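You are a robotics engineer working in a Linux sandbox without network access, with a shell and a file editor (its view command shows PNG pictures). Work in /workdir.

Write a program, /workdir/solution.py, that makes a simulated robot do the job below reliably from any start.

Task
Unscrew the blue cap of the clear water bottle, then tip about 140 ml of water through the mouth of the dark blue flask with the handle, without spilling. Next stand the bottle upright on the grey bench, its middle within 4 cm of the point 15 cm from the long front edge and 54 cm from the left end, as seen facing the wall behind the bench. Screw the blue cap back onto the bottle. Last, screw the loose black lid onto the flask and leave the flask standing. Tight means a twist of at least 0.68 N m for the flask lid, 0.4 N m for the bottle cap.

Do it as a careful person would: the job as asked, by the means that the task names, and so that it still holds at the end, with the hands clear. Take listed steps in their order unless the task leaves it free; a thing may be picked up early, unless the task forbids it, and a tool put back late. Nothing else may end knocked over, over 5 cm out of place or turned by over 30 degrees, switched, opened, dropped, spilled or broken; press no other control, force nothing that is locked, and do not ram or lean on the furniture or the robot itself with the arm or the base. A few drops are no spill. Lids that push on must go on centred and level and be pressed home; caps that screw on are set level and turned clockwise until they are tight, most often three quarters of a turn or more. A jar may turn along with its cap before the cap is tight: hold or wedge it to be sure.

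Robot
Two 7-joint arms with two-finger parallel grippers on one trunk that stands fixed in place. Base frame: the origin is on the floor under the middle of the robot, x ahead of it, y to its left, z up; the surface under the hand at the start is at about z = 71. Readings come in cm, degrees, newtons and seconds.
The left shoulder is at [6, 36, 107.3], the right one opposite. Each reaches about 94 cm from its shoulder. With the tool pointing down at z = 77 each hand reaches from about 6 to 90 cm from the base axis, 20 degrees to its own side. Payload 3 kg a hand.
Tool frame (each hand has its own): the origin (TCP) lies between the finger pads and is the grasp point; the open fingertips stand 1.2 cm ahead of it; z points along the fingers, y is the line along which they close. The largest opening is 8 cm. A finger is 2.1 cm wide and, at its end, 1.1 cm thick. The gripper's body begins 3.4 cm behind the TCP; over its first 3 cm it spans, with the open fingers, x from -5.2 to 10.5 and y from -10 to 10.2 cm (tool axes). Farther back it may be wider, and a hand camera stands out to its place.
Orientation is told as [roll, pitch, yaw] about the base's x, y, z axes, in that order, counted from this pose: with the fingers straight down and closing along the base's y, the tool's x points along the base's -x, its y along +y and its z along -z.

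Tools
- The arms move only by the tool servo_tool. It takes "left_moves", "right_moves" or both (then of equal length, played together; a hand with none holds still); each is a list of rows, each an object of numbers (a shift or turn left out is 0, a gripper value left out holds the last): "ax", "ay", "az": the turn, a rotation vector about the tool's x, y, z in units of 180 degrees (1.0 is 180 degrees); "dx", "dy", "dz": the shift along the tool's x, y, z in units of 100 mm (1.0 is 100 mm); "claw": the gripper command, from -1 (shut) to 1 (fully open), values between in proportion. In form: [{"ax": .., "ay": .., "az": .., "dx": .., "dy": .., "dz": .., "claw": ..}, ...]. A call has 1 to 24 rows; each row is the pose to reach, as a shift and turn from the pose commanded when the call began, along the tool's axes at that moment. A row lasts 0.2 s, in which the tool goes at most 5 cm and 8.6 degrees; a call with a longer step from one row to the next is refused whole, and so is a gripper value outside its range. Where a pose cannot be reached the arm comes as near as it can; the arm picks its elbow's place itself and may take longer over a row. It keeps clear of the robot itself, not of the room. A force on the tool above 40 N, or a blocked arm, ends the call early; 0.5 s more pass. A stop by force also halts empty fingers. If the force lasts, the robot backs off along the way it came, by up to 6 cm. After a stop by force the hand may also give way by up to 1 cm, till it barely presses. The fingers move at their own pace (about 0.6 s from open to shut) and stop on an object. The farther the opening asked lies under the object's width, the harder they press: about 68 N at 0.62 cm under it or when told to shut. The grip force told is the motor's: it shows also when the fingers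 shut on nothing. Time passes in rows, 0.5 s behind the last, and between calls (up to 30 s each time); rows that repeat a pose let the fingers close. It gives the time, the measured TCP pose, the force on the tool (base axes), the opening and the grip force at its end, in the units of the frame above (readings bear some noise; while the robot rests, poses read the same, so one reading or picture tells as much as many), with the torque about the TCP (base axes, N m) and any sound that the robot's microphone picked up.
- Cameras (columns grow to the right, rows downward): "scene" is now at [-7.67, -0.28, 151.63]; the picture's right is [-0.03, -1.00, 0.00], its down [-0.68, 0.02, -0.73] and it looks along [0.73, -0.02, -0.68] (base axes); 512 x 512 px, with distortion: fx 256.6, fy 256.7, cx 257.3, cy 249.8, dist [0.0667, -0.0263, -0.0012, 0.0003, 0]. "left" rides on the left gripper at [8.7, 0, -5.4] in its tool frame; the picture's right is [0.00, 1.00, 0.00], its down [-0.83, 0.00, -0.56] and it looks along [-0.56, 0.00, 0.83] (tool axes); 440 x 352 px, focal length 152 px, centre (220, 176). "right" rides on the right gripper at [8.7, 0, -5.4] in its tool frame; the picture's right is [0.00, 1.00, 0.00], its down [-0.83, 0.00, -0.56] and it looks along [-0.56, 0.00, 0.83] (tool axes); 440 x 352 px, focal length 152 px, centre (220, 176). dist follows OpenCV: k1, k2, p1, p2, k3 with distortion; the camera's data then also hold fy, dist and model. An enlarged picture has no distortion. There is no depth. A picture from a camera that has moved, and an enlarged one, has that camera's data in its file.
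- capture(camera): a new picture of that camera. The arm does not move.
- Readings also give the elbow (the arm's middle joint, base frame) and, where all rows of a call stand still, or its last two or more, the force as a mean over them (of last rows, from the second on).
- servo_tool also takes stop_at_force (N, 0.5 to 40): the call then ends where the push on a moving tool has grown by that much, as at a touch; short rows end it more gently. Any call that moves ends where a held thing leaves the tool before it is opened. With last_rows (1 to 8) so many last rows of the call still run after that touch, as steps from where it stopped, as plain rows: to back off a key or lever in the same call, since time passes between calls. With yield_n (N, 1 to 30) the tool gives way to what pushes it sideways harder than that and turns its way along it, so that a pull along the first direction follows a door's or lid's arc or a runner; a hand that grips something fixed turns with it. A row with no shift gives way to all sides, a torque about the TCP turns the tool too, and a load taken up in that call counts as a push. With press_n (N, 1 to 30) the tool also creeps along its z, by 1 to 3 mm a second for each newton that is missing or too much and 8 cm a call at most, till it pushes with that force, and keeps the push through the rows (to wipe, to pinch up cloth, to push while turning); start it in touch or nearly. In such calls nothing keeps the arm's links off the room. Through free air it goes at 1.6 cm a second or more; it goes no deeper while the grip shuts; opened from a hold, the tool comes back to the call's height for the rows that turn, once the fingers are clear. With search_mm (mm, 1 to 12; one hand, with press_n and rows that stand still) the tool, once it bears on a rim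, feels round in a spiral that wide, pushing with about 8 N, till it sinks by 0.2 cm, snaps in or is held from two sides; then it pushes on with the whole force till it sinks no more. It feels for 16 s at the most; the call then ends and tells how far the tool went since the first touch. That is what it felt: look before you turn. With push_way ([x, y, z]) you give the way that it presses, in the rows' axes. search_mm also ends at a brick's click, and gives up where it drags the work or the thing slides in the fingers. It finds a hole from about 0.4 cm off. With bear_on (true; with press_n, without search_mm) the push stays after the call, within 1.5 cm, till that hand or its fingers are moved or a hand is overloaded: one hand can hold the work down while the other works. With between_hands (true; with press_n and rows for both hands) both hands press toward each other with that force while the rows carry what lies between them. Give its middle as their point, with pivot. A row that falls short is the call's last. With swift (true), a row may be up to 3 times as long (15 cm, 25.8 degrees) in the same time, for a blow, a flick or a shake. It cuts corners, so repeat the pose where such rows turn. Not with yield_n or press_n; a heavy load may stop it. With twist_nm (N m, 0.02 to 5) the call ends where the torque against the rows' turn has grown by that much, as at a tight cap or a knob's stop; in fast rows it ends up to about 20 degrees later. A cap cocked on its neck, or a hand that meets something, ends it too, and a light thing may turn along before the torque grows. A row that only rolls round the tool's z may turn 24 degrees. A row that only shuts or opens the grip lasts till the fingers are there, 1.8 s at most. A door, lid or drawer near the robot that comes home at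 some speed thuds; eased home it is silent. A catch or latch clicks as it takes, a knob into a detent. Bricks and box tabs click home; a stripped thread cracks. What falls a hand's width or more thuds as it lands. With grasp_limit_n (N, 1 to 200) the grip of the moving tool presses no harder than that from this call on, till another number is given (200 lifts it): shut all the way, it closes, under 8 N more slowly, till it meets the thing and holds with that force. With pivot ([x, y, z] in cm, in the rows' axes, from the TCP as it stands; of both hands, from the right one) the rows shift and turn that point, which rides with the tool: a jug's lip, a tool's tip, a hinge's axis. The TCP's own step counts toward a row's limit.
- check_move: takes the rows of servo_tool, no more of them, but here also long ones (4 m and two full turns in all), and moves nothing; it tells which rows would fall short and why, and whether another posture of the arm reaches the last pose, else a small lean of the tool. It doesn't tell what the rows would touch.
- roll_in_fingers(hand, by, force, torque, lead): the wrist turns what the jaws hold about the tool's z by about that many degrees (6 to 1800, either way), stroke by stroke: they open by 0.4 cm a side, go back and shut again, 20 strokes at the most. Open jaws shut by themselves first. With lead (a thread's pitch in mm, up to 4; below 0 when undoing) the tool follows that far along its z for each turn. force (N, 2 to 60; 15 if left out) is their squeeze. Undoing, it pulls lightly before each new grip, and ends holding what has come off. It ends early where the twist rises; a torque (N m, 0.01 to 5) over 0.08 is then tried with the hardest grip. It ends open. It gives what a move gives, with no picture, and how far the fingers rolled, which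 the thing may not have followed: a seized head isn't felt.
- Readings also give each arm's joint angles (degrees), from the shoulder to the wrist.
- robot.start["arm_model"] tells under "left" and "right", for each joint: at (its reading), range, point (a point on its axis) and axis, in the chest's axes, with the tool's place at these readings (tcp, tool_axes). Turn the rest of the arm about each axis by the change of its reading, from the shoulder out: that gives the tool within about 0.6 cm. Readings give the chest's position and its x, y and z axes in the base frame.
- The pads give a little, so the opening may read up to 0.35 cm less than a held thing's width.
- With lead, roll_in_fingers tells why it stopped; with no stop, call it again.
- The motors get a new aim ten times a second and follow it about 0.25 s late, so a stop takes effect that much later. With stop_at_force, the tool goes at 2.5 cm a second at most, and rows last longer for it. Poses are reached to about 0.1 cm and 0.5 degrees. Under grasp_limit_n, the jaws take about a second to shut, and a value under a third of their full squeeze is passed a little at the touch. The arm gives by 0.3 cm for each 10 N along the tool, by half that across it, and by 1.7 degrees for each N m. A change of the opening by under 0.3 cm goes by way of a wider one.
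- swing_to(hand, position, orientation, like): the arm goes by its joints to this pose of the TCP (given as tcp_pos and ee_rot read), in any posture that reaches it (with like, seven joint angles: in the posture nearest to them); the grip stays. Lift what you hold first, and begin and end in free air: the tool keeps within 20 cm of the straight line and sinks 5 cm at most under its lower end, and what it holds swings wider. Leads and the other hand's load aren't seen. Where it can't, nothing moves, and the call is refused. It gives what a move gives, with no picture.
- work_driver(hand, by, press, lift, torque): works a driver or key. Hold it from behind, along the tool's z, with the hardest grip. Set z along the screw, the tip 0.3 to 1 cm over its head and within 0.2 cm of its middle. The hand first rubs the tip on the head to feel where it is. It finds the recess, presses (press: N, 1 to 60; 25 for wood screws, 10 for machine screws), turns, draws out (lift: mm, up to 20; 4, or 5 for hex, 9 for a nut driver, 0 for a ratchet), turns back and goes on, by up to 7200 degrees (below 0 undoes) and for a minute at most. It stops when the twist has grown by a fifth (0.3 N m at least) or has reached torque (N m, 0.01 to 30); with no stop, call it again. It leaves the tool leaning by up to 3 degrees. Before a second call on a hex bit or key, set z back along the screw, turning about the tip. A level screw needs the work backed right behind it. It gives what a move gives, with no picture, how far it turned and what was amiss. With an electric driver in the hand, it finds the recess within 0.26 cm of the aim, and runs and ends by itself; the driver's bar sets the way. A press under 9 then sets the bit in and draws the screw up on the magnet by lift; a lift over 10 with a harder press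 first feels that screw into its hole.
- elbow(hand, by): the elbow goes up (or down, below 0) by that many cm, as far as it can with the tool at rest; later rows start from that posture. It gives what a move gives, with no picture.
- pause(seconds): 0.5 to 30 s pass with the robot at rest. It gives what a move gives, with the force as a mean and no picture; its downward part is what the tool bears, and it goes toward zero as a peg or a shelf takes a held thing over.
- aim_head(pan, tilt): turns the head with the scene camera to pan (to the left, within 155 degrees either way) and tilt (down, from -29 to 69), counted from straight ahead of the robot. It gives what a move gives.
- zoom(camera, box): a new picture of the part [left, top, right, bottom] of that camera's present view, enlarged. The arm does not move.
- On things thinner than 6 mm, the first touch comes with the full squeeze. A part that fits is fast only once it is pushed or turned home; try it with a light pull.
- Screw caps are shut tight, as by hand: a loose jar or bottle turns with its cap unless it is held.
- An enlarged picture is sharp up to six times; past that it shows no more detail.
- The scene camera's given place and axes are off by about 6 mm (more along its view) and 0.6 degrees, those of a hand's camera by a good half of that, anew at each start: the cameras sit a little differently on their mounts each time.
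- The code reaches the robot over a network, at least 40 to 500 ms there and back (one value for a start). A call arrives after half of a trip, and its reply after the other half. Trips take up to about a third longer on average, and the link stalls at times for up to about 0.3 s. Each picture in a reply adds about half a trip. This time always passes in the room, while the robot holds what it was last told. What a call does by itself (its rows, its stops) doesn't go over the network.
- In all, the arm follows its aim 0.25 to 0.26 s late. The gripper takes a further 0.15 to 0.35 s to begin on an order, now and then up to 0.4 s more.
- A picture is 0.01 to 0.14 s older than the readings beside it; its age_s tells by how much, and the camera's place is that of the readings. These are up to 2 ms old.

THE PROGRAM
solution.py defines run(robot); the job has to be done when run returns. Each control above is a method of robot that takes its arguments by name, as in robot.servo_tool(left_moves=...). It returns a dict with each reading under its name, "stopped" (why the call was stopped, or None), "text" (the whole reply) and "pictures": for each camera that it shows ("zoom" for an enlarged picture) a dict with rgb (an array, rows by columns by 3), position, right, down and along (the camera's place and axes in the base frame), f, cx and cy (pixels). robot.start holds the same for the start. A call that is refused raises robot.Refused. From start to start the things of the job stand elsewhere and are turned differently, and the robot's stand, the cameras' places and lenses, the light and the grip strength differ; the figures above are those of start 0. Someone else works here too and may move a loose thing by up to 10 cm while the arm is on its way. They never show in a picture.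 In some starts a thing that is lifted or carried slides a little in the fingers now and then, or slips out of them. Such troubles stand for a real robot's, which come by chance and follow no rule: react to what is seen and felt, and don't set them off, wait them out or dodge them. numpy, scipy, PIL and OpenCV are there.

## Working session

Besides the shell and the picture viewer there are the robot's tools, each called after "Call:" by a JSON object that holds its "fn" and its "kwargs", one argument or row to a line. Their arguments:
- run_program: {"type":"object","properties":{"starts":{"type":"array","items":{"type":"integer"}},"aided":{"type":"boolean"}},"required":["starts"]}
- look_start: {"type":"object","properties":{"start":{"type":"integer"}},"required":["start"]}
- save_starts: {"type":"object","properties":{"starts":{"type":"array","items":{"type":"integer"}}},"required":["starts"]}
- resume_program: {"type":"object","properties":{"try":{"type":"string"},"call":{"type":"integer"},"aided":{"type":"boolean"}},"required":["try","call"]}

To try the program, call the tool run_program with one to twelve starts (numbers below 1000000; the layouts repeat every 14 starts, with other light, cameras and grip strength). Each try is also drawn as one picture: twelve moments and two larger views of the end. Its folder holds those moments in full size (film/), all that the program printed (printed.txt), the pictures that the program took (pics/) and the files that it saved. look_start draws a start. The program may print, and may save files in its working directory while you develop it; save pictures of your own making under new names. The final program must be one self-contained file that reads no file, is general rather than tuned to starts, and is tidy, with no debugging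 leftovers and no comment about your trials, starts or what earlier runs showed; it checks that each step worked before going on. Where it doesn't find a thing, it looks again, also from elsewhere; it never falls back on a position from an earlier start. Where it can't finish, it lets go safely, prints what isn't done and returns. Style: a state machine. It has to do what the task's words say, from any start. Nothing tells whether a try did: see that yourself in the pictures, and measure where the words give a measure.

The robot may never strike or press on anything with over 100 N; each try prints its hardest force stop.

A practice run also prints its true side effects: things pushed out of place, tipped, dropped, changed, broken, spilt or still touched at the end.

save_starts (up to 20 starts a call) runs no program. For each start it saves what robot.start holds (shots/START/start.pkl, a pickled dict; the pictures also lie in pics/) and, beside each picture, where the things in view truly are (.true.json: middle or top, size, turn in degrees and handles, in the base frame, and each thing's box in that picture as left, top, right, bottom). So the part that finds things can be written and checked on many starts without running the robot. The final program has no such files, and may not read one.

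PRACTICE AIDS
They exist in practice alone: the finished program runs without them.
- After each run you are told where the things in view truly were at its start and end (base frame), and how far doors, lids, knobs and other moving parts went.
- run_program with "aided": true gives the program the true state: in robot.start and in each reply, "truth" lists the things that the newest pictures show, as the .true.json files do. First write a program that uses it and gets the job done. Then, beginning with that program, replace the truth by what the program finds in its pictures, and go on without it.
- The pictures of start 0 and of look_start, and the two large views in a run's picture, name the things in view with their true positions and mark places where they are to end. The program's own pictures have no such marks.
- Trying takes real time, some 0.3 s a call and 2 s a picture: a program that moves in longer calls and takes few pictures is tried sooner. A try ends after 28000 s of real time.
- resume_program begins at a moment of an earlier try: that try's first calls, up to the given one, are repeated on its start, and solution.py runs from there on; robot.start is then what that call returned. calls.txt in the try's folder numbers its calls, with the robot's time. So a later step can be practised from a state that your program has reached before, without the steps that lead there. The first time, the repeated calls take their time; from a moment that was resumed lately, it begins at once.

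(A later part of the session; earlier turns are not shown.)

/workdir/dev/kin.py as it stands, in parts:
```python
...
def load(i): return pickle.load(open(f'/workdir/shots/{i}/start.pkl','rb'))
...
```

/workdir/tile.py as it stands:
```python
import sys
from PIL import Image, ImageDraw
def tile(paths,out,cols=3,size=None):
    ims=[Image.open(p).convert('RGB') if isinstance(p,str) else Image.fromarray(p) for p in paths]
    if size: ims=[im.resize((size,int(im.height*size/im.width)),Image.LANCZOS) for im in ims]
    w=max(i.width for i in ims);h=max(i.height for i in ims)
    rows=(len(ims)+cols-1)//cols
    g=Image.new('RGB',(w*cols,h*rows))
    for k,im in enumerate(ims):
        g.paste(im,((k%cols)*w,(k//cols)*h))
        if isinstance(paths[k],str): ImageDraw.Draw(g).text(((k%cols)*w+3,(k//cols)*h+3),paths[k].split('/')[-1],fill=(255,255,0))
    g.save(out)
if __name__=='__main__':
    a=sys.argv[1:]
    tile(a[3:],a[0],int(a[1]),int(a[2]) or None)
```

Call:
{"fn": "run_program", "kwargs": {
  "starts": [5,4,0],
  "aided": true
}}

```text
start 5: the program ran to its end; ended at 251 s after 173 calls; force stops 0; side effects: none; picture: runs/008_start5/film.png
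truly, at the start (base frame, cm): water bottle middle [66.4, 20.5, 82.5], turned -18.0 degrees; flask middle [77.6, 0.7, 79.5], turned -105.0 degrees; bench front top [75.0, 4.0, 71.0], turned -90.0 degrees; bottle cap middle [66.4, 20.5, 93.6], turned -18.0 degrees
truly, at the end (base frame, cm): water bottle middle [76.5, 18.2, 82.5], turned -4.0 degrees; flask middle [68.1, -1.8, 79.5], turned -116.0 degrees; bench front top [75.0, 4.0, 71.0], turned -90.0 degrees; flask lid middle [69.0, 0.1, 90.3], turned -98.0 degrees; bottle cap middle [76.5, 18.2, 93.7], turned 59.0 degrees; mobile phone middle [95.3, 20.0, 71.5], turned -20.0 degrees; left front corner flap tab middle [103.4, 16.6, 74.1], turned to -0.0 degrees (shut 0.0, open 60.0); right front corner flap tab middle [103.6, -0.3, 74.0], turned to 0.1 degrees (shut 0.0, open 60.0); front wall middle [105.0, 8.7, 73.9], turned to 0.0 degrees (shut 0.0, open 90.0); front wall middle [105.0, 8.2, 74.0], turned to 0.0 degrees (shut 0.0, open 90.0); left front corner flap middle [105.0, 18.2, 74.2], turned to 3.6 degrees (shut 0.0, open 90.0); left front corner flap middle [105.2, 18.7, 74.0], turned to 1.1 degrees (shut 0.0, open 90.0); right front corner flap middle [105.0, -1.3, 73.9], turned to 0.0 degrees (shut 0.0, open 90.0); right front corner flap middle [105.2, -1.8, 74.0], turned to 0.0 degrees (shut 0.0, open 90.0)
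truly, parts that move: right front corner flap tab turns from 0 (shut) to 60 (open) degrees: 0.1 at the start, 0.1 to 0.1 on the way, 0.1 at the end; right front corner flap turns from 0 (shut) to 90 (open) degrees: 0 at the start, 0 to 0 on the way, 0 at the end; right front corner flap turns from 0 (shut) to 90 (open) degrees: 0 at the start, 0 to 0 on the way, 0 at the end; front wall turns from 0 (shut) to 90 (open) degrees: 0 at the start, 0 to 0 on the way, 0 at the end; front wall turns from 0 (shut) to 90 (open) degrees: 0 at the start, 0 to 0 on the way, 0 at the end; left front corner flap turns from 0 (shut) to 90 (open) degrees: 3.6 at the start, 3.6 to 3.6 on the way, 3.6 at the end; right side wall front tab turns from 0 (shut) to 60 (open) degrees: 0.1 at the start, 0.1 to 0.1 on the way, 0.1 at the end; left front corner flap tab turns from 0 (shut) to 60 (open) degrees: -0 at the start, -0 to -0 on the way, -0 at the end
0.02] gap 6.83 67.3 [ 38  41 -10  85   8  53  95] ([68.9, -0.3, 90.6], [88.7, 92.5], -65.0, 1)
157 tight r t 237.6 real 619 [68.86, -0.11, 89.8] yaw -73 F [-0.8, -1.3, 10.0] T [0.11, 0.15, 0.11] gap 6.83 68.0 [ 38  41 -11  84   8  53  98] ([68.9, -0.2, 90.6], [88.7, 92.5], -68.0, 1)
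158 tight r t 238.4 real 621 [68.88, -0.11, 89.79] yaw -75 F [0.7, 0.6, 9.3] T [0.17, -0.07, 0.07] gap 6.83 67.9 [ 38  42 -11  84   9  53 100] ([68.9, -0.2, 90.6], [88.7, 92.5], -70.0, 1)
159 tight r t 239.2 real 623 [68.83, -0.15, 89.76] yaw -79 F [-1.5, 0.5, 10.0] T [0.18, 0.08, 0.07] gap 6.83 67.3 [ 39  42 -12  85   9  53 103] ([68.8, -0.2, 90.6], [88.7, 92.5], -74.0, 1)
160 tight r t 240.0 real 625 [68.87, -0.11, 89.78] yaw -81 F [-0.7, 0.8, 9.6] T [0.11, 0.02, 0.01] gap 6.83 67.8 [ 39  42 -12  84   9  54 106] ([68.9, -0.2, 90.6], [88.7, 92.5], -76.0, 1)
161 tight r t 240.8 real 627 [68.88, -0.11, 89.77] yaw -84 F [0.1, 0.2, 9.3] T [0.14, -0.08, 0.04] gap 6.83 68.1 [ 40  42 -13  84  10  54 109] ([68.9, -0.2, 90.6], [88.7, 92.5], -79.0, 1)
162 tight r t 241.6 real 629 [68.9, -0.1, 89.77] yaw -88 F [-0.6, 0.3, 9.2] T [0.16, -0.09, 0.02] gap 6.83 67.7 [ 40  42 -13  84  10  54 112] ([68.9, -0.2, 90.6], [88.7, 92.5], -83.0, 1)
163 tight r t 242.4 real 631 [68.87, -0.13, 89.75] yaw -90 F [-1.2, 0.7, 8.8] T [0.13, 0.03, 0.03] gap 6.83 67.8 [ 41  42 -14  84  11  54 114] ([68.8, -0.2, 90.6], [88.7, 92.5], -85.0, 1)
164 tight r t 243.2 real 634 [68.87, -0.11, 89.76] yaw -93 F [0.1, 0.6, 9.2] T [0.12, 0.07, 0.03] gap 6.83 68.0 [ 41  42 -14  84  11  54 117] ([68.8, -0.2, 90.6], [88.7, 92.5], -88.0, 1)
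165 tight r t 243.9 real 637 [68.87, -0.12, 89.76] yaw -97 F [-0.2, -0.3, 8.8] T [0.09, 0.06, 0.02] gap 6.83 67.7 [ 44  43 -18  84  14  54 119] ([68.9, -0.2, 90.6], [88.6, 92.5], -92.0, 1)
166 tight r t 244.7 real 640 [68.8, -0.15, 89.74] yaw -100 F [1.6, 0.9, 8.4] T [0.21, 0.04, 0.02] gap 6.83 67.2 [ 48  44 -24  84  19  55 120] ([68.8, -0.2, 90.6], [88.6, 92.5], -95.0, 1)
167 tight r t 245.5 real 642 [68.89, -0.13, 89.75] yaw -103 F [0.5, 1.2, 8.4] T [0.03, 0.17, 0.02] gap 6.83 67.8 [ 54  46 -31  83  25  56 119] ([68.9, -0.2, 90.6], [88.6, 92.5], -98.0, 1)
167 holder l t 245.5 real 642 [68.85, 0.21, 75.86] yaw -245 F [-3.1, -1.6, -1.3] T [0.47, -0.25, 0.13] gap 5.53 63.7 [ 15  58   5  96 128  65  16]
168 open r t 247.4 real 647 [68.91, -0.1, 89.83] yaw -103 F [0.42, 0.13, 0.33] T [-0.02, 0.01, -0.02] gap 8.01 0.1 [ 54  46 -31  83  25  57 120] ([69.0, -0.1, 90.7], [88.8, 92.6], -98.0, 1)

start 4: the program ran to its end; ended at 206 s after 129 calls; force stops 0; side effects: none; picture: runs/008_start4/film.png
truly, at the start (base frame, cm): water bottle middle [49.1, 24.4, 82.5], turned -83.0 degrees; flask middle [49.8, 5.6, 79.5], turned 140.0 degrees; bench front top [50.0, 9.0, 71.0], turned -90.0 degrees; bottle cap middle [49.1, 24.4, 93.6], turned -83.0 degrees; flask lid middle [49.0, -12.9, 72.8], turned -90.0 degrees
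truly, at the end (base frame, cm): water bottle middle [52.0, 25.1, 82.5], turned -81.0 degrees; flask middle [43.2, 3.0, 79.5], turned -118.0 degrees; bench front top [50.0, 9.0, 71.0], turned -90.0 degrees; flask lid middle [44.1, 4.8, 89.9], turned 14.0 degrees; bottle cap middle [52.0, 25.1, 93.7], turned -157.0 degrees; mobile phone middle [70.3, 25.0, 71.5], turned -20.0 degrees; left front corner flap tab middle [78.4, 21.6, 74.1], turned to -0.0 degrees (shut 0.0, open 60.0); right front corner flap tab middle [78.6, 4.7, 74.0], turned to 0.1 degrees (shut 0.0, open 60.0); front wall middle [80.0, 13.7, 73.9], turned to 0.0 degrees (shut 0.0, open 90.0); front wall middle [80.0, 13.2, 74.0], turned to 0.0 degrees (shut 0.0, open 90.0); left front corner flap middle [80.0, 23.2, 74.2], turned to 3.6 degrees (shut 0.0, open 90.0); left front corner flap middle [80.2, 23.7, 74.0], turned to 1.1 degrees (shut 0.0, open 90.0); right front corner flap middle [80.0, 3.7, 73.9], turned to 0.0 degrees (shut 0.0, open 90.0); right front corner flap middle [80.2, 3.2, 74.0], turned to 0.0 degrees (shut 0.0, open 90.0)
truly, parts that move: right front corner flap tab turns from 0 (shut) to 60 (open) degrees: 0.1 at the start, 0.1 to 0.1 on the way, 0.1 at the end; right front corner flap turns from 0 (shut) to 90 (open) degrees: 0 at the start, 0 to 0 on the way, 0 at the end; right front corner flap turns from 0 (shut) to 90 (open) degrees: 0 at the start, 0 to 0 on the way, 0 at the end; front wall turns from 0 (shut) to 90 (open) degrees: 0 at the start, 0 to 0 on the way, 0 at the end; front wall turns from 0 (shut) to 90 (open) degrees: 0 at the start, 0 to 0 on the way, 0 at the end; left front corner flap tab turns from 0 (shut) to 60 (open) degrees: -0 at the start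, -0 to -0 on the way, -0 at the end; left front corner flap turns from 0 (shut) to 90 (open) degrees: 3.6 at the start, 3.6 to 3.6 on the way, 3.6 at the end; front wall turns from 0 (shut) to 90 (open) degrees: 0 at the start, 0 to 0 on the way, 0 at the end
88.6, 92.4], 49.0, 0)
113 cw 270 r t 181.9 real 439 [44.11, 4.66, 90.63] yaw -43 F [-1.2, -0.6, 6.2] T [0.21, 0.13, 0.03] gap 6.81 57.5 [ 50  15  -3 126   1  39  89] ([44.0, 4.8, 90.4], [88.5, 92.3], 139.0, 1)
114 open r t 184.1 real 444 [44.09, 4.69, 90.71] yaw -43 F [-0.26, -0.13, 0.01] T [0.03, 0.03, 0.02] gap 8.04 0.0 [ 50  15  -3 126   1  39  89] ([44.0, 4.8, 90.5], [88.6, 92.4], 139.0, 1)
116 shut r t 189.6 real 459 [44.04, 4.5, 90.38] yaw -133 F [-0.33, 0.01, 0.32] T [0.03, 0.05, -0.02] gap 7.11 59.0 [  14   18   33  125  -16   40 -169] ([44.1, 4.6, 90.5], [88.6, 92.4], 139.0, 1)
  # 117 servo_tool STOP stopped in row 11 (right hand): the torque grew by the amount asked; the commanded pose is now the measured one
  # 117 servo_tool ['stopped in row 11 (right hand): the torque grew by the amount asked; the commanded pose is now the measured one']
117 cw 381 r t 192.6 real 469 [43.91, 4.74, 90.19] yaw -244 F [0.6, -0.2, 1.7] T [0.0, 0.08, -0.52] gap 7.11 59.0 [ 28  16  19 125  -6  40 -65] ([44.0, 4.7, 90.3], [88.5, 92.2], 28.0, 0)
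118 tight r t 193.6 real 471 [43.9, 4.72, 90.2] yaw -246 F [0.7, 0.2, 0.2] T [0.01, -0.01, 0.23] gap 7.11 58.4 [ 28  16  18 125  -6  40 -63] ([44.0, 4.6, 90.4], [88.5, 92.2], 26.0, 0)
119 tight r t 194.6 real 474 [43.88, 4.72, 90.31] yaw -248 F [-0.4, -0.5, 1.9] T [0.0, -0.02, 0.57] gap 7.11 58.6 [ 29  16  18 125  -6  40 -61] ([43.9, 4.6, 90.4], [88.5, 92.3], 24.0, 0)
120 tight r t 195.6 real 479 [43.87, 4.74, 90.29] yaw -251 F [0.3, -1.0, 0.9] T [-0.03, 0.0, 0.68] gap 7.11 59.5 [ 29  16  18 125  -6  40 -58] ([43.9, 4.7, 90.4], [88.5, 92.3], 21.0, 0)
121 tight r t 196.6 real 482 [43.87, 4.75, 90.29] yaw -253 F [0.5, -0.3, 2.8] T [0.0, -0.03, 0.83] gap 7.11 58.7 [ 29  16  18 125  -6  40 -56] ([43.9, 4.7, 90.4], [88.5, 92.3], 18.0, 0)
122 tight r t 197.6 real 485 [43.88, 4.72, 90.31] yaw -256 F [0.1, 0.6, 2.6] T [0.05, 0.01, 0.97] gap 7.11 58.0 [ 30  16  17 126  -5  40 -53] ([43.9, 4.6, 90.4], [88.5, 92.3], 16.0, 0)
123 tight r t 198.7 real 488 [43.88, 4.71, 90.3] yaw -259 F [-0.3, -1.0, 3.3] T [0.05, 0.0, 1.09] gap 7.11 58.8 [ 30  16  17 126  -5  39 -51] ([43.9, 4.6, 90.4], [88.5, 92.3], 13.0, 0)
123 holder l t 198.7 real 488 [43.91, 5.05, 76.09] yaw -247 F [-0.2, 0.4, -0.4] T [-0.07, -0.04, -1.05] gap 5.57 49.9 [ 10  43   9 141 131  84  -7]
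124 open r t 200.1 real 491 [43.89, 4.68, 90.19] yaw -261 F [0.1, 0.12, 1.05] T [-0.01, -0.02, 0.03] gap 8.03 0.0 [ 30  16  16 126  -5  40 -48] ([43.9, 4.7, 90.5], [88.6, 92.3], 14.0, 0)

start 0: the program ran to its end; ended at 163 s after 133 calls; force stops 2, the hardest at 40 N; side effects: none; picture: runs/008_start0/film.png
truly, at the start (base frame, cm): water bottle middle [65.5, 16.9, 82.5], turned 157.0 degrees; flask middle [52.1, 3.5, 79.5], turned 13.0 degrees; bench front top [60.0, -1.0, 71.0], turned -90.0 degrees; bottle cap middle [65.5, 16.9, 93.6], turned 157.0 degrees; flask lid middle [59.0, -22.9, 72.8], turned -90.0 degrees
truly, at the end (base frame, cm): water bottle middle [62.0, 14.9, 82.5], turned 155.0 degrees; flask middle [56.3, -5.3, 79.5], turned 0.0 degrees; bench front top [60.0, -1.0, 71.0], turned -90.0 degrees; flask lid middle [54.3, -5.3, 90.2], turned -73.0 degrees; bottle cap middle [62.0, 14.9, 93.7], turned 80.0 degrees; mobile phone middle [80.3, 15.0, 71.5], turned -20.0 degrees; left front corner flap tab middle [88.4, 11.6, 74.1], turned to -0.0 degrees (shut 0.0, open 60.0); front wall middle [90.0, 3.7, 73.9], turned to 0.0 degrees (shut 0.0, open 90.0); front wall middle [90.0, 3.2, 74.0], turned to 0.0 degrees (shut 0.0, open 90.0); right front corner flap tab middle [88.6, -5.3, 74.0], turned to 0.1 degrees (shut 0.0, open 60.0); left front corner flap middle [90.0, 13.2, 74.2], turned to 3.6 degrees (shut 0.0, open 90.0); left front corner flap middle [90.2, 13.7, 74.0], turned to 1.1 degrees (shut 0.0, open 90.0); right front corner flap middle [90.0, -6.3, 73.9], turned to 0.0 degrees (shut 0.0, open 90.0); right front corner flap middle [90.2, -6.8, 74.0], turned to 0.0 degrees (shut 0.0, open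 90.0)
truly, parts that move: right front corner flap turns from 0 (shut) to 90 (open) degrees: 0 at the start, 0 to 0 on the way, 0 at the end; front wall turns from 0 (shut) to 90 (open) degrees: 0 at the start, 0 to 0 on the way, 0 at the end; left front corner flap turns from 0 (shut) to 90 (open) degrees: 3.6 at the start, 3.6 to 3.6 on the way, 3.6 at the end; left front corner flap turns from 0 (shut) to 90 (open) degrees: 3.6 at the start, 3.6 to 3.6 on the way, 3.6 at the end; left front corner flap turns from 0 (shut) to 90 (open) degrees: 1.1 at the start, 1.1 to 1.1 on the way, 1.1 at the end; front wall turns from 0 (shut) to 90 (open) degrees: 0 at the start, 0 to 0 on the way, 0 at the end; front wall turns from 0 (shut) to 90 (open) degrees: 0 at the start, 0 to 0 on the way, 0 at the end; left side wall turns from 0 (shut) to 90 (open) degrees: 2.2 at the start, 2.2 to 2.2 on the way, 2.2 at the end
t r t 152.0 real 363 [54.29, -5.39, 90.85] yaw -224 F [0.1, 0.4, -0.1] T [-0.02, 0.15, 0.09] gap 6.79 66.2 [  6  18  26 122 -12  41 -95] ([54.3, -5.4, 90.5], [88.6, 92.4], -52.0, 0)
  # 121 servo_tool ['stops so far: 2, the hardest at 40 N']
121 tight r t 152.8 real 365 [54.25, -5.39, 90.84] yaw -227 F [-0.2, -0.3, -0.6] T [-0.05, 0.12, 0.01] gap 6.79 66.9 [  7  18  26 122 -12  41 -92] ([54.3, -5.4, 90.5], [88.6, 92.4], -56.0, 0)
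  # 122 servo_tool ['stops so far: 2, the hardest at 40 N']
122 tight r t 153.6 real 368 [54.22, -5.4, 90.85] yaw -230 F [0.4, -0.5, 0.1] T [0.0, 0.26, 0.02] gap 6.79 66.3 [  7  18  25 123 -12  41 -89] ([54.2, -5.4, 90.5], [88.6, 92.4], -59.0, 0)
  # 123 servo_tool ['stops so far: 2, the hardest at 40 N']
123 tight r t 154.4 real 370 [54.21, -5.4, 90.85] yaw -234 F [0.5, 0.2, 0.3] T [-0.01, 0.43, 0.07] gap 6.79 66.6 [  8  18  25 123 -12  41 -86] ([54.2, -5.4, 90.5], [88.6, 92.4], -62.0, 1)
  # 124 servo_tool ['stops so far: 2, the hardest at 40 N']
124 tight r t 155.2 real 373 [54.23, -5.39, 90.84] yaw -237 F [0.1, 0.7, 0.6] T [0.0, 0.24, 0.06] gap 6.79 66.3 [  8  18  24 123 -12  41 -83] ([54.2, -5.4, 90.5], [88.6, 92.4], -65.0, 0)
  # 125 servo_tool ['stops so far: 2, the hardest at 40 N']
125 tight r t 155.9 real 375 [54.23, -5.38, 90.84] yaw -240 F [-0.3, 0.4, -0.4] T [0.07, 0.23, 0.1] gap 6.79 66.4 [  9  18  24 123 -12  41 -80] ([54.2, -5.3, 90.5], [88.6, 92.4], -68.0, 0)
  # 126 servo_tool ['stops so far: 2, the hardest at 40 N']
126 tight r t 156.7 real 377 [54.25, -5.37, 90.85] yaw -242 F [-1.5, 0.2, 0.5] T [-0.08, 0.15, 0.02] gap 6.79 66.8 [  9  18  24 122 -11  41 -77] ([54.3, -5.3, 90.5], [88.6, 92.4], -70.0, 0)
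  # 127 servo_tool ['stops so far: 2, the hardest at 40 N']
127 tight r t 157.5 real 380 [54.25, -5.36, 90.85] yaw -245 F [0.4, 0.7, -0.4] T [0.01, 0.26, 0.05] gap 6.79 66.2 [ 10  18  23 122 -11  41 -74] ([54.3, -5.3, 90.5], [88.6, 92.4], -74.0, 0)
127 holder l t 157.5 real 380 [53.31, -3.13, 75.9] yaw -245 F [0.6, -0.6, -0.7] T [0.08, -0.11, -0.05] gap 5.06 64.3 [ 17  48  12 122 139  72   0]
  # 128 servo_tool ['stops so far: 2, the hardest at 40 N']
128 open r t 158.7 real 382 [54.26, -5.36, 90.85] yaw -245 F [0.3, 0.16, -0.06] T [-0.01, 0.02, 0.0] gap 7.98 0.1 [ 10  18  23 122 -11  41 -74] ([54.3, -5.3, 90.5], [88.6, 92.3], -73.0, 0)
  # 129 servo_tool ['stops so far: 2, the hardest at 40 N']
  # 131 servo_tool ['stops so far: 2, the hardest at 40 N']
  # 132 servo_tool ['stops so far: 2, the hardest at 40 N']
```

```bash
cd /workdir; ls -l --time-style=full-iso runs/*/printed.txt runs/*/solution.py | awk '{print substr($7,1,8),$9}' | tail -8
```

```text
08:30:08 runs/007_start6/printed.txt
07:40:44 runs/007_start6/solution.py
08:47:11 runs/008_start0/printed.txt
08:40:36 runs/008_start0/solution.py
08:48:50 runs/008_start4/printed.txt
08:40:36 runs/008_start4/solution.py
08:51:26 runs/008_start5/printed.txt
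08:40:36 runs/008_start5/solution.py
```

```bash
cd /workdir; grep -v "stops so far\|\['stopped" runs/008_start5/printed.txt | sed -E 's/ real [0-9]+//; s/; the commanded pose is now the measured one//; s/  +/ /g' | grep -v "^1[56][0-9] tight\|view" | cut -c1-205
```

```text
6 park l t 5.9 [61.63, 39.71, 110.09] yaw -250 F [0.1, -0.9, 0.3] T [0.0, 0.0, 0.03] gap 8.0 0.1 [-11 11 -16 123 88 97 46]
flask plan (28.05, 15, 20, -110, -5.0, np.float64(8.655430781006515))
30 flask grip r t 36.1 [78.19, 2.73, 87.41] yaw 48 F [0.33, -0.04, 0.12] T [-0.06, -0.01, -0.02] gap 6.49 42.7 [ 20 58 12 63 -6 46 -19] ([77.6, 0.7, 79.5], [71.0, 88.0], -105.0, 0)
33 lifted r t 40.4 [78.18, 2.72, 88.08] yaw 48 F [0.1, -0.28, -2.29] T [0.01, -0.01, 0.01] gap 6.49 42.9 [ 20 57 12 63 -6 46 -19] ([77.6, 0.7, 80.2], [71.6, 88.7], -105.0, 0)
34 carried r t 41.9 [69.22, 0.13, 87.94] yaw 43 F [-1.0, 0.3, -2.6] T [0.05, -0.01, -0.02] gap 6.49 43.1 [ 19 39 12 97 -6 30 -11] ([68.5, -1.8, 80.0], [71.5, 88.6], -110.0, 0)
 # 35 servo_tool STOP stopped in row 1 (right hand): the force on the tool changed by as much as was asked; the commanded pose now lies on the row's line, as far along as the tool got
 # 35 servo_tool ["stopped in row 1 (right hand): the force on the tool changed by as much as was asked; the commanded pose now lies on the row's line, as far along as the tool got"]
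35 down r t 43.2 [69.26, 0.1, 87.45] yaw 43 F [0.4, -0.5, -2.2] T [0.03, -0.05, -0.01] gap 6.49 42.3 [ 19 40 11 96 -6 30 -12] ([68.5, -1.8, 79.5], [71.0, 88.1], -110.0, 0)
38 flask put r t 45.8 [69.23, -0.09, 99.35] yaw 43 F [0.1, -0.4, 0.3] T [0.02, 0.0, -0.01] gap 8.01 0.1 [ 18 29 13 95 -4 42 -12] ([68.4, -1.8, 79.5], [71.0, 88.0], -110.0, 0)
43 bottle l t 52.0 [66.47, 21.15, 80.67] yaw -250 F [-0.16, -0.18, 0.1] T [-0.02, -0.02, 0.0] gap 6.02 35.1 [ -1 49 -3 110 107 86 20] ([66.7, 20.6, 82.5], [71.0, 94.0], -18.0, 0)
45 weigh l t 59.4 [66.53, 21.08, 81.74] yaw -250 F [0.1, 0.07, -2.58] T [-0.01, 0.04, 0.0] gap 5.99 39.0 [ -1 47 -3 111 107 86 21] ([66.7, 20.5, 83.6], [72.1, 95.1], -18.0, 0)
47 put l t 62.1 [75.31, 19.27, 80.68] yaw -250 F [0.9, -0.3, -1.4] T [0.01, -0.06, 0.01] gap 5.99 38.8 [ 0 58 -1 91 107 81 30] ([75.5, 18.7, 82.5], [71.0, 94.0], -18.0, 0)
stroke 48 -1.7954726591886114 78.20452734081138
54 cap r t 69.8 [75.4, 18.85, 94.14] yaw -2 F [0.17, -0.6, 0.2] T [0.01, 0.01, -0.02] gap 3.15 67.7 [ 54 64 -24 54 -26 34 69] ([75.5, 18.9, 93.7], [93.0, 94.4], -18.0, 0)
57 ccw 80 r t 74.7 [75.49, 18.8, 94.27] yaw 78 F [-0.3, 1.3, -1.7] T [-0.12, 0.09, 0.02] gap 3.15 68.2 [ 8 76 57 53 -23 34 -48] ([75.5, 18.9, 93.8], [93.0, 94.5], 62.0, 1)
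63 ccw 160 r t 85.7 [75.47, 18.8, 94.3] yaw 78 F [-1.9, 0.3, -0.7] T [-0.15, 0.24, 0.0] gap 3.13 67.8 [ 8 76 58 54 -24 33 -48] ([75.5, 18.7, 93.9], [93.1, 94.6], 142.0, 1)
69 ccw 240 r t 95.7 [75.52, 18.76, 94.33] yaw 78 F [-0.9, 0.7, -1.8] T [-0.15, 0.22, -0.06] gap 3.12 68.2 [ 7 77 58 54 -25 34 -48] ([75.5, 18.6, 94.0], [93.2, 94.7], -137.0, 0)
75 ccw 320 r t 106.1 [75.55, 18.77, 94.51] yaw 78 F [0.0, 0.7, 0.0] T [0.02, 0.01, 0.02] gap 3.15 68.1 [ 8 76 58 54 -23 33 -48] ([75.5, 18.7, 94.0], [93.3, 94.8], -57.0, 1)
81 ccw 330 r t 115.0 [75.5, 18.81, 94.48] yaw 8 F [-0.7, -1.0, 0.2] T [-0.02, -0.01, -0.03] gap 3.11 67.7 [ 51 61 -20 60 -28 24 61] ([75.5, 18.8, 94.1], [93.4, 94.8], -47.0, 1)
82 off r t 116.4 [75.48, 18.87, 96.3] yaw 8 F [-0.1, 0.5, 0.2] T [0.0, 0.03, 0.01] gap 3.11 67.9 [ 51 59 -19 60 -28 25 60] ([75.5, 18.9, 95.9], [95.2, 96.7], -47.0, 1)
88 over r t 120.5 [75.46, 18.5, 95.94] yaw 78 F [1.0, -0.3, -0.2] T [0.02, -0.01, -0.01] gap 3.11 68.2 [ 8 73 54 55 -19 34 -49] ([75.5, 18.5, 95.6], [94.8, 96.3], 23.0, 1) ([75.5, 18.7, 82.5], [71.0, 94.1]
 # 89 servo_tool STOP stopped in row 5 (right hand): the force on the tool changed by as much as was asked; the commanded pose now lies on the row's line, as far along as the tool got
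 # 89 servo_tool ["stopped in row 5 (right hand): the force on the tool changed by as much as was asked; the commanded pose now lies on the row's line, as far along as the tool got"]
89 touch r t 122.3 [75.49, 18.58, 95.14] yaw 78 F [0.1, -0.5, 0.3] T [-0.01, -0.02, -0.01] gap 3.11 67.6 [ 8 74 54 55 -19 34 -49] ([75.5, 18.6, 94.7], [94.0, 95.5], 23.0, 1)
91 cw 80 r t 125.2 [75.51, 18.67, 95.11] yaw -1 F [-0.8, -1.4, 5.5] T [0.08, -0.01, 0.02] gap 3.11 67.2 [ 58 65 -31 55 -16 32 64] ([75.5, 18.7, 94.7], [94.0, 95.4], -57.0, 0)
92 open r t 127.0 [75.5, 18.68, 95.07] yaw -2 F [0.08, -0.19, -0.04] T [0.0, -0.01, 0.0] gap 4.42 0.0 [ 58 64 -31 55 -16 32 64] ([75.5, 18.8, 94.0], [93.2, 94.7], -57.0, 1)
94 shut r t 131.4 [75.49, 18.62, 94.69] yaw 78 F [0.01, -0.13, -0.01] T [0.04, 0.0, -0.01] gap 3.12 67.9 [ 9 74 53 54 -17 34 -50] ([75.5, 18.8, 94.0], [93.2, 94.7], -57.0, 1)
95 cw 159 r t 134.2 [75.51, 18.6, 94.63] yaw -1 F [-2.0, -0.8, 6.1] T [-0.02, 0.01, 0.01] gap 3.12 68.6 [ 58 65 -32 56 -14 32 63] ([75.7, 18.6, 93.9], [93.2, 94.6], -136.0, 1)
96 open r t 136.3 [75.5, 18.58, 94.63] yaw -1 F [-0.18, -0.06, 0.04] T [-0.01, -0.01, -0.01] gap 4.41 0.0 [ 58 65 -32 56 -14 32 63] ([75.6, 18.6, 93.9], [93.2, 94.6], -136.0, 1)
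98 shut r t 140.8 [75.5, 18.58, 94.13] yaw 78 F [0.78, 0.26, -0.11] T [0.0, 0.0, 0.0] gap 3.16 68.1 [ 10 74 52 54 -16 34 -50] ([75.5, 18.6, 93.9], [93.2, 94.6], -137.0, 0)
99 cw 239 r t 144.1 [75.54, 18.57, 94.07] yaw -2 F [0.7, -0.2, 6.3] T [0.14, 0.11, 0.02] gap 3.16 68.1 [ 58 66 -33 55 -12 32 63] ([75.5, 18.6, 93.8], [93.1, 94.5], 143.0, 0)
100 open r t 145.8 [75.56, 18.54, 94.06] yaw -2 F [0.39, -0.33, -0.02] T [0.0, 0.02, -0.01] gap 4.47 0.1 [ 58 66 -33 55 -12 32 63] ([75.6, 18.5, 93.8], [93.1, 94.5], 145.0, 1)
102 shut r t 150.5 [75.56, 18.6, 93.67] yaw 78 F [0.95, -0.18, 0.26] T [-0.03, -0.05, -0.02] gap 3.14 67.5 [ 10 74 51 52 -14 35 -51] ([75.5, 18.5, 93.8], [93.1, 94.5], 145.0, 1)
103 cw 319 r t 153.4 [75.6, 18.6, 93.59] yaw -2 F [1.2, -2.2, 6.0] T [-0.1, 0.17, 0.03] gap 3.14 67.8 [ 58 67 -33 54 -10 32 62] ([75.5, 18.6, 93.7], [93.0, 94.4], 64.0, 1)
104 open r t 155.4 [75.62, 18.55, 93.58] yaw -2 F [0.43, -0.03, 0.3] T [0.0, -0.01, -0.02] gap 4.48 0.1 [ 58 67 -32 54 -10 32 62] ([75.6, 18.4, 93.7], [93.0, 94.5], 64.0, 1)
106 shut r t 160.3 [75.53, 18.61, 93.16] yaw 78 F [0.9, -0.19, 0.02] T [-0.01, 0.02, -0.01] gap 3.13 67.8 [ 11 74 49 52 -14 35 -51] ([75.5, 18.5, 93.7], [93.0, 94.4], 64.0, 1)
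 # 107 servo_tool STOP stopped in row 5 (right hand): the torque grew by the amount asked
107 cw 340 r t 161.7 [75.46, 18.74, 93.11] yaw 58 F [2.5, 1.9, 0.0] T [-0.03, 0.02, -0.49] gap 3.12 68.0 [ 17 65 33 63 -15 16 -23] ([75.4, 18.6, 93.7], [93.0, 94.4], 44.0, 1)
108 tight r t 162.6 [75.46, 18.58, 93.14] yaw 56 F [-0.1, 0.9, 0.1] T [0.02, -0.03, 0.23] gap 3.12 67.6 [ 18 64 31 64 -15 15 -21] ([75.4, 18.5, 93.7], [93.0, 94.4], 42.0, 1)
109 tight r t 163.4 [75.47, 18.59, 93.14] yaw 54 F [-0.3, 0.1, -0.3] T [-0.01, 0.03, 0.56] gap 3.12 67.4 [ 19 63 28 64 -15 14 -17] ([75.4, 18.5, 93.7], [93.0, 94.4], 40.0, 0)
110 tight r t 164.2 [75.49, 18.56, 93.14] yaw 51 F [-1.5, 0.2, 0.4] T [0.07, -0.01, 0.63] gap 3.12 67.6 [ 22 62 25 65 -15 13 -12] ([75.4, 18.5, 93.7], [93.0, 94.4], 37.0, 1)
110 holder l t 164.2 [75.2, 19.19, 80.68] yaw -252 F [-0.4, -0.9, -0.9] T [0.06, 0.09, -0.68] gap 5.74 37.8 [ 0 59 -2 89 106 83 31]
111 open r t 165.3 [75.51, 18.54, 93.14] yaw 50 F [-0.12, 0.28, -0.49] T [-0.01, -0.01, -0.01] gap 4.43 0.1 [ 22 62 24 65 -15 12 -11] ([75.4, 18.6, 93.7], [93.0, 94.4], 38.0, 1)
121 pre l t 178.5 [64.47, 10.16, 79.65] yaw -245 F [0.5, -0.2, -0.1] T [0.0, -0.04, 0.01] gap 8.01 0.0 [ 9 46 2 115 122 75 15]
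125 hold l t 184.3 [68.87, 0.26, 76.07] yaw -245 F [0.03, -0.08, -0.07] T [0.03, 0.0, -0.03] gap 5.6 66.9 [ 15 58 5 96 128 66 17] ([68.2, -2.0, 79.9], [71.0, 88.7], -114.0, 3)
133 lid r t 193.5 [74.19, -17.61, 73.01] yaw 85 F [-0.06, 0.09, 0.0] T [0.02, 0.01, 0.01] gap 6.85 35.3 [ 2 58 15 83 -20 42 -60] ([74.2, -17.9, 72.9], [71.0, 74.7], -90.0, 0)
139 over r t 199.7 [69.23, -0.27, 96.98] yaw -151 F [-0.3, -0.1, -0.6] T [-0.03, 0.01, 0.01] gap 6.84 35.0 [ -1 46 43 78 -32 69 -164] ([69.5, -0.1, 96.8], [94.9, 98.7], 35.0, 1) ([68.2, -2.0, 79.8], [71.0,
 # 142 servo_tool STOP stopped in row 4 (right hand): the force on the tool changed by as much as was asked; the commanded pose now lies on the row's line, as far along as the tool got
 # 142 servo_tool ["stopped in row 4 (right hand): the force on the tool changed by as much as was asked; the commanded pose now lies on the row's line, as far along as the tool got"]
142 touch r t 202.7 [68.74, -0.14, 90.53] yaw -150 F [-0.2, 0.6, 0.0] T [0.02, 0.02, -0.02] gap 6.84 35.1 [ 0 50 41 81 -34 62 -163] ([69.0, 0.0, 90.4], [88.5, 92.2], 35.0, 0)
145 cw 270 r t 209.3 [68.78, -0.18, 90.37] yaw -60 F [-0.8, -0.4, 6.1] T [0.06, 0.04, 0.01] gap 6.79 65.9 [34 41 -6 84 5 55 87] ([68.6, 0.1, 90.2], [88.3, 92.1], 125.0, 0)
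146 open r t 210.7 [68.75, -0.14, 90.39] yaw -60 F [0.11, 0.15, 0.16] T [-0.04, 0.0, 0.0] gap 8.01 0.1 [34 41 -6 84 5 55 87] ([68.6, 0.1, 90.2], [88.4, 92.1], 125.0, 0)
148 shut r t 215.8 [68.77, -0.17, 90.04] yaw -150 F [-0.07, -0.19, -0.02] T [0.02, 0.02, 0.02] gap 7.13 67.9 [ 1 49 39 81 -34 62 -163] ([68.8, -0.1, 90.3], [88.4, 92.2], 125.0, 0)
149 cw 540 r t 221.0 [68.81, -0.22, 89.95] yaw -60 F [0.4, -1.5, 6.4] T [-0.05, 0.13, 0.05] gap 7.13 67.9 [36 41 -7 84 6 54 87] ([68.7, -0.2, 90.2], [88.3, 92.1], -145.0, 1)
150 open r t 222.6 [68.8, -0.24, 89.93] yaw -60 F [0.41, 0.05, 0.31] T [0.03, 0.03, 0.0] gap 8.0 0.1 [36 41 -7 84 6 54 87] ([68.7, -0.2, 90.2], [88.4, 92.1], -145.0, 0)
152 shut r t 227.7 [68.77, -0.17, 89.49] yaw -150 F [0.04, -0.13, -0.11] T [-0.02, -0.01, -0.02] gap 6.84 67.4 [ 2 49 38 81 -34 61 -163] ([68.7, -0.2, 90.3], [88.4, 92.1], -145.0, 0)
153 cw 811 r t 234.5 [68.77, -0.04, 89.49] yaw -60 F [-2.0, 0.6, 7.1] T [0.24, -0.01, 0.03] gap 6.83 67.9 [36 41 -8 85 7 53 86] ([68.8, -0.1, 90.2], [88.4, 92.1], -56.0, 0)
167 holder l t 245.5 [68.85, 0.21, 75.86] yaw -245 F [-3.1, -1.6, -1.3] T [0.47, -0.25, 0.13] gap 5.53 63.7 [ 15 58 5 96 128 65 16]
168 open r t 247.4 [68.91, -0.1, 89.83] yaw -103 F [0.42, 0.13, 0.33] T [-0.02, 0.01, -0.02] gap 8.01 0.1 [ 54 46 -31 83 25 57 120] ([69.0, -0.1, 90.7], [88.8, 92.6], -98.0, 1)
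```

```bash
cd /workdir; grep -v "stops so far\|\['stopped" runs/008_start0/printed.txt | sed -E 's/ real [0-9]+//; s/; the commanded pose is now the measured one//; s/  +/ /g' | grep -v "^1[12][0-9] tight\|view" | cut -c1-205 | tail -n +7; grep -E "weigh|cw|touch|lid r" runs/008_start4/printed.txt | cut -c1-200; ls runs/008_start0 | head -50 | tr '\n' ' '
```

```text
 # 35 servo_tool ["stopped in row 1 (right hand): the force on the tool changed by as much as was asked; the commanded pose now lies on the row's line, as far along as the tool got"]
35 down r t 42.6 [53.92, -4.93, 86.99] yaw 29 F [-0.5, -0.9, -2.2] T [0.02, 0.01, -0.01] gap 6.55 39.8 [-10 29 43 122 -30 41 24] ([55.9, -4.9, 79.5], [70.9, 88.1], 0.0, 1)
38 flask put r t 45.1 [54.1, -4.91, 98.9] yaw 29 F [0.7, -0.1, 0.0] T [0.01, 0.05, 0.03] gap 7.96 0.1 [-18 15 52 119 -14 52 14] ([55.9, -4.8, 79.5], [71.0, 88.0], 0.0, 0)
43 bottle l t 52.5 [65.49, 17.22, 81.08] yaw -250 F [-0.23, -0.05, 0.1] T [0.08, 0.0, 0.01] gap 5.9 38.2 [ -1 47 2 112 108 82 19] ([65.7, 16.8, 82.5], [71.0, 94.0], 157.0, 0)
45 weigh l t 59.9 [65.47, 17.22, 81.96] yaw -250 F [0.06, -0.05, -2.6] T [0.05, 0.01, 0.0] gap 5.9 38.1 [ -1 46 2 113 108 82 19] ([65.6, 16.8, 83.4], [71.9, 94.9], 157.0, 0)
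 # 47 servo_tool STOP stopped in row 1 (left hand): the force on the tool changed by as much as was asked; the commanded pose now lies on the row's line, as far along as the tool got
 # 47 servo_tool ["stopped in row 1 (left hand): the force on the tool changed by as much as was asked; the commanded pose now lies on the row's line, as far along as the tool got"]
47 put l t 62.4 [61.96, 15.28, 81.07] yaw -250 F [0.5, 0.4, -0.7] T [-0.04, -0.01, -0.01] gap 5.9 38.6 [ 0 45 2 119 111 83 15] ([62.1, 14.9, 82.5], [71.0, 94.0], 157.0, 0)
stroke 0 -47.78227879198681 222.2177212080132
54 cap r t 69.1 [62.17, 14.83, 94.2] yaw -48 F [-0.57, -0.28, 0.11] T [-0.04, 0.02, -0.03] gap 3.12 67.9 [ 24 50 30 67 -24 69 100] ([62.0, 15.0, 93.7], [92.9, 94.4], 157.0, 0)
57 ccw 270 r t 75.2 [62.23, 14.81, 94.53] yaw -137 F [-4.2, -1.7, -0.4] T [-0.02, 0.06, 0.0] gap 3.12 68.1 [ 8 64 63 65 -54 79 -160] ([62.4, 15.0, 94.0], [93.3, 94.7], 67.0, 0)
63 ccw 330 r t 84.5 [62.23, 14.84, 94.55] yaw 12 F [-0.5, 1.7, -1.0] T [0.01, 0.01, 0.0] gap 3.11 67.9 [ 20 52 36 66 -30 71 43] ([62.0, 14.8, 94.0], [93.3, 94.7], 132.0, 0)
64 off r t 85.9 [62.33, 14.77, 96.65] yaw 12 F [0.8, -0.9, -0.3] T [-0.01, 0.0, 0.01] gap 3.11 68.3 [ 20 51 36 64 -29 73 42] ([62.1, 14.7, 96.2], [95.5, 96.9], 132.0, 0)
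71 over r t 94.2 [61.66, 14.86, 96.12] yaw -137 F [-0.6, -0.1, -0.3] T [-0.01, 0.04, -0.01] gap 3.11 67.9 [ 8 62 63 65 -53 80 -160] ([61.9, 15.0, 95.6], [94.9, 96.4], -18.0, 0) ([62.0, 14.9, 82.5], [71.0, 
 # 72 servo_tool STOP stopped in row 9 (right hand): the force on the tool changed by as much as was asked; the commanded pose now lies on the row's line, as far along as the tool got
 # 72 servo_tool ["stopped in row 9 (right hand): the force on the tool changed by as much as was asked; the commanded pose now lies on the row's line, as far along as the tool got"]
72 touch r t 96.6 [61.77, 14.81, 94.45] yaw -137 F [-0.4, 1.1, 0.5] T [0.03, 0.0, -0.01] gap 3.11 67.8 [ 8 63 62 66 -53 78 -159] ([61.9, 15.0, 94.0], [93.3, 94.7], -18.0, 0)
 # 74 servo_tool STOP stopped in row 23 (right hand): the torque grew by the amount asked
74 cw 253 r t 101.9 [61.92, 14.76, 94.17] yaw -31 F [0.8, 1.0, -1.1] T [-0.14, -0.01, -0.35] gap 3.11 68.5 [ 29 48 21 69 -17 67 81] ([61.8, 14.9, 93.7], [93.0, 94.4], 89.0, 1)
75 tight r t 102.8 [61.91, 14.76, 94.17] yaw -32 F [0.2, -1.0, 0.0] T [0.01, 0.01, 0.37] gap 3.11 68.6 [ 29 48 20 68 -17 67 82] ([61.7, 14.9, 93.7], [93.0, 94.4], 87.0, 1)
76 tight r t 103.6 [61.9, 14.76, 94.17] yaw -36 F [-0.3, -0.5, 0.3] T [-0.04, 0.04, 0.48] gap 3.11 68.4 [ 29 48 20 68 -16 67 85] ([61.7, 14.9, 93.7], [93.0, 94.4], 84.0, 1)
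77 tight r t 104.3 [61.9, 14.75, 94.17] yaw -39 F [-0.4, -0.9, 0.2] T [0.0, 0.02, 0.55] gap 3.11 68.3 [ 30 48 19 68 -16 67 88] ([61.7, 14.9, 93.7], [93.0, 94.4], 81.0, 1)
78 tight r t 105.1 [61.89, 14.74, 94.16] yaw -42 F [-0.9, 0.6, 0.2] T [0.0, -0.01, 0.63] gap 3.11 68.0 [ 30 47 19 68 -15 67 91] ([61.7, 14.9, 93.7], [93.0, 94.4], 78.0, 0)
78 holder l t 105.1 [61.72, 15.26, 81.09] yaw -252 F [0.4, 0.7, -0.8] T [-0.04, 0.06, -0.66] gap 5.67 35.6 [ 0 45 2 119 109 84 15]
79 open r t 106.3 [61.9, 14.75, 94.17] yaw -42 F [0.2, 0.04, 0.06] T [-0.01, -0.01, 0.02] gap 4.46 0.1 [ 30 47 19 68 -15 67 91] ([61.8, 14.9, 93.7], [93.0, 94.4], 80.0, 1)
89 pre l t 119.6 [49.28, 5.44, 79.22] yaw -245 F [-0.5, -0.4, -0.1] T [0.04, 0.02, 0.03] gap 8.01 0.0 [ 10 39 8 138 132 80 -1]
 # 92 servo_tool STOP stopped in row 6 (left hand): the force on the tool passed its limit at 40 N (the readings are from after the stop)
93 hold l t 125.1 [53.28, -3.1, 76.01] yaw -245 F [0.01, -0.06, 0.45] T [0.33, 0.02, 0.0] gap 5.11 67.7 [ 17 48 12 122 139 73 0] ([56.2, -5.2, 80.0], [71.4, 88.6], 0.0, 1)
101 lid r t 134.2 [59.1, -22.92, 72.96] yaw -266 F [-0.04, -0.26, -0.06] T [0.03, 0.0, 0.05] gap 6.84 36.5 [ 0 38 12 123 -22 20 -64] ([59.1, -22.9, 72.9], [71.0, 74.7], -90.0, 0)
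107 over r t 140.6 [53.87, -4.88, 96.85] yaw -147 F [0.1, -0.5, 0.2] T [-0.02, 0.03, 0.02] gap 6.77 39.4 [ -8 14 42 120 -13 50 -171] ([53.9, -4.9, 96.4], [94.5, 98.4], 25.0, 1) ([56.4, -5.4, 79.9], [71.2, 
 # 110 servo_tool STOP stopped in row 2 (right hand): the force on the tool changed by as much as was asked; the commanded pose now lies on the row's line, as far along as the tool got
110 touch r t 143.1 [54.24, -5.43, 90.77] yaw -147 F [-0.1, 0.5, -0.3] T [0.0, 0.02, 0.02] gap 6.77 39.1 [ -5 21 38 122 -19 43 -168] ([54.2, -5.4, 90.4], [88.5, 92.3], 25.0, 1)
 # 113 servo_tool STOP stopped in row 7 (right hand): the force on the tool passed its limit at 40 N (the readings are from after the stop)
113 cw 56 r t 146.4 [54.29, -5.38, 90.91] yaw -203 F [-0.3, 0.3, -0.1] T [-0.02, -0.01, -0.11] gap 6.79 66.2 [ 3 19 29 122 -14 42 -115] ([54.3, -5.4, 90.6], [88.7, 92.4], -32.0, 0)
127 holder l t 157.5 [53.31, -3.13, 75.9] yaw -245 F [0.6, -0.6, -0.7] T [0.08, -0.11, -0.05] gap 5.06 64.3 [ 17 48 12 122 139 72 0]
128 open r t 158.7 [54.26, -5.36, 90.85] yaw -245 F [0.3, 0.16, -0.06] T [-0.01, 0.02, 0.0] gap 7.98 0.1 [ 10 18 23 122 -11 41 -74] ([54.3, -5.3, 90.5], [88.6, 92.3], -73.0, 0)
45 weigh l t 72.6 real 124 [49.01, 24.51, 82.02] yaw -250 F [0.11, 0.05, -2.58] T [-0.04, 0.01, 0.02] gap 5.9 41.1 [ -6  35  -6 140 100  93   5] ([49.1, 24.4, 83.4], [71.9, 94.9], -83.0, 0)
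57 ccw 270 r t 92.4 real 185 [52.13, 25.12, 94.51] yaw -127 F [-1.5, -0.3, 0.3] T [0.01, 0.04, -0.06] gap 3.12 59.1 [  22   64   60   61  -53   80 -161] ([52.1, 25.1, 94.0], [93.2, 94.7], -173.0, 0)
63 ccw 330 r t 103.7 real 220 [52.16, 25.14, 94.55] yaw 23 F [0.1, 1.0, -0.5] T [-0.02, 0.02, 0.0] gap 3.11 57.8 [ 32  54  35  63 -29  71  42] ([52.1, 25.1, 94.2], [93.4, 94.9], -108.0, 1)
72 touch r t 117.9 real 273 [51.96, 25.16, 94.36] yaw -127 F [0.1, 1.1, 0.9] T [-0.09, 0.07, 0.0] gap 3.11 58.9 [  22   64   59   62  -52   79 -161] ([52.0, 25.2, 94.0], [93.3, 94.7], 102.0, 0)
74 cw 252 r t 123.7 real 295 [52.05, 25.15, 94.08] yaw -19 F [0.5, 1.4, 0.9] T [-0.03, 0.0, -0.34] gap 3.11 58.3 [ 41  50  20  64 -16  68  79] ([52.0, 25.2, 93.7], [93.0, 94.4], -150.0, 0)
101 lid r t 163.0 real 380 [49.05, -12.79, 73.07] yaw 88 F [0.07, 0.03, -0.1] T [0.01, 0.04, 0.01] gap 6.85 34.3 [ 19  33   7 135 -16  13 -48] ([49.0, -12.9, 72.9], [71.0, 74.7], -90.0, 0)
110 touch r t 174.5 real 415 [44.0, 4.59, 90.72] yaw -133 F [-0.3, 0.1, -0.3] T [-0.03, 0.0, -0.01] gap 6.85 34.8 [  17   17   30  125  -13   41 -171] ([44.1, 4.7, 90.5], [88.6, 92.4], 49.0, 0)
113 cw 270 r t 181.9 real 439 [44.11, 4.66, 90.63] yaw -43 F [-1.2, -0.6, 6.2] T [0.21, 0.13, 0.03] gap 6.81 57.5 [ 50  15  -3 126   1  39  89] ([44.0, 4.8, 90.4], [88.5, 92.3], 139.0, 1)
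117 cw 381 r t 192.6 real 469 [43.91, 4.74, 90.19] yaw -244 F [0.6, -0.2, 1.7] T [0.0, 0.08, -0.52] gap 7.11 59.0 [ 28  16  19 125  -6  40 -65] ([44.0, 4.7, 90.3], [88.5, 92.2], 28.0, 0)
calls.txt film film.png pics printed.txt shot_002_scene0.pkl shot_003_things.pkl shot_004_corner.pkl shot_005_left0.pkl shot_008_calib.pkl shot_009_right0.pkl shot_010_handle.pkl shot_012_calib.pkl shot_014_calib.pkl shot_016_calib.pkl shot_018_calib.pkl shot_020_calib.pkl shot_022_calib.pkl shot_024_lidfar.pkl shot_025_scene1.pkl shot_028_flasknear.pkl shot_032_flaskheld.pkl shot_038_flaskput.pkl shot_039_scene2.pkl shot_041_bottlepre.pkl shot_048_scene3.pkl shot_050_capfar.pkl shot_052_capnear.pkl shot_055_capgrip.pkl shot_067_ringfar.pkl shot_068_capheld.pkl shot_069_ringscene.pkl shot_071_both.pkl shot_073_capset.pkl shot_082_capdone.pkl shot_086_scene4.pkl shot_090_flaskpre.pkl shot_094_hold.pkl shot_097_lidmid.pkl shot_099_lidnear.pkl shot_103_lidheld.pkl shot_105_lidover.pkl shot_106_rimheld.pkl shot_107_lidheld.pkl shot_109_lidboth.pkl shot_111_lidset.pkl shot_130_liddone.pkl shot_133_liddone.pkl solution.py 
```

```bash
cd /workdir/dev; cat > sh.py <<'E'
import sys,glob,pickle
sys.path.insert(0,'/workdir')
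from tile import tile
from PIL import Image, ImageDraw
import numpy as np
def shots(run,tag='*'):
    return [dict(pickle.load(open(f,'rb')),file=f) for f in sorted(glob.glob(f'/workdir/runs/{run}/shot_*_{tag}.pkl'))]
if __name__=='__main__':
    ims=[]
    for a in sys.argv[3:]:
        run,tags=a.split(':')
        for t in tags.split(','):
            for s in shots(run,t):
                im=Image.fromarray(s['pic']['rgb']); ImageDraw.Draw(im).text((2,2),s['file'].split('runs/')[1][4:-4].replace('/shot',''),fill=(255,255,0)); ims.append(np.array(im))
    tile(ims,'/tmp/t.png',int(sys.argv[1]),int(sys.argv[2]) or None)
E
python3 sh.py 3 450 008_start0:hold,lidset,lidboth 008_start5:hold,lidset,lidboth
```

```text
(no output)
```

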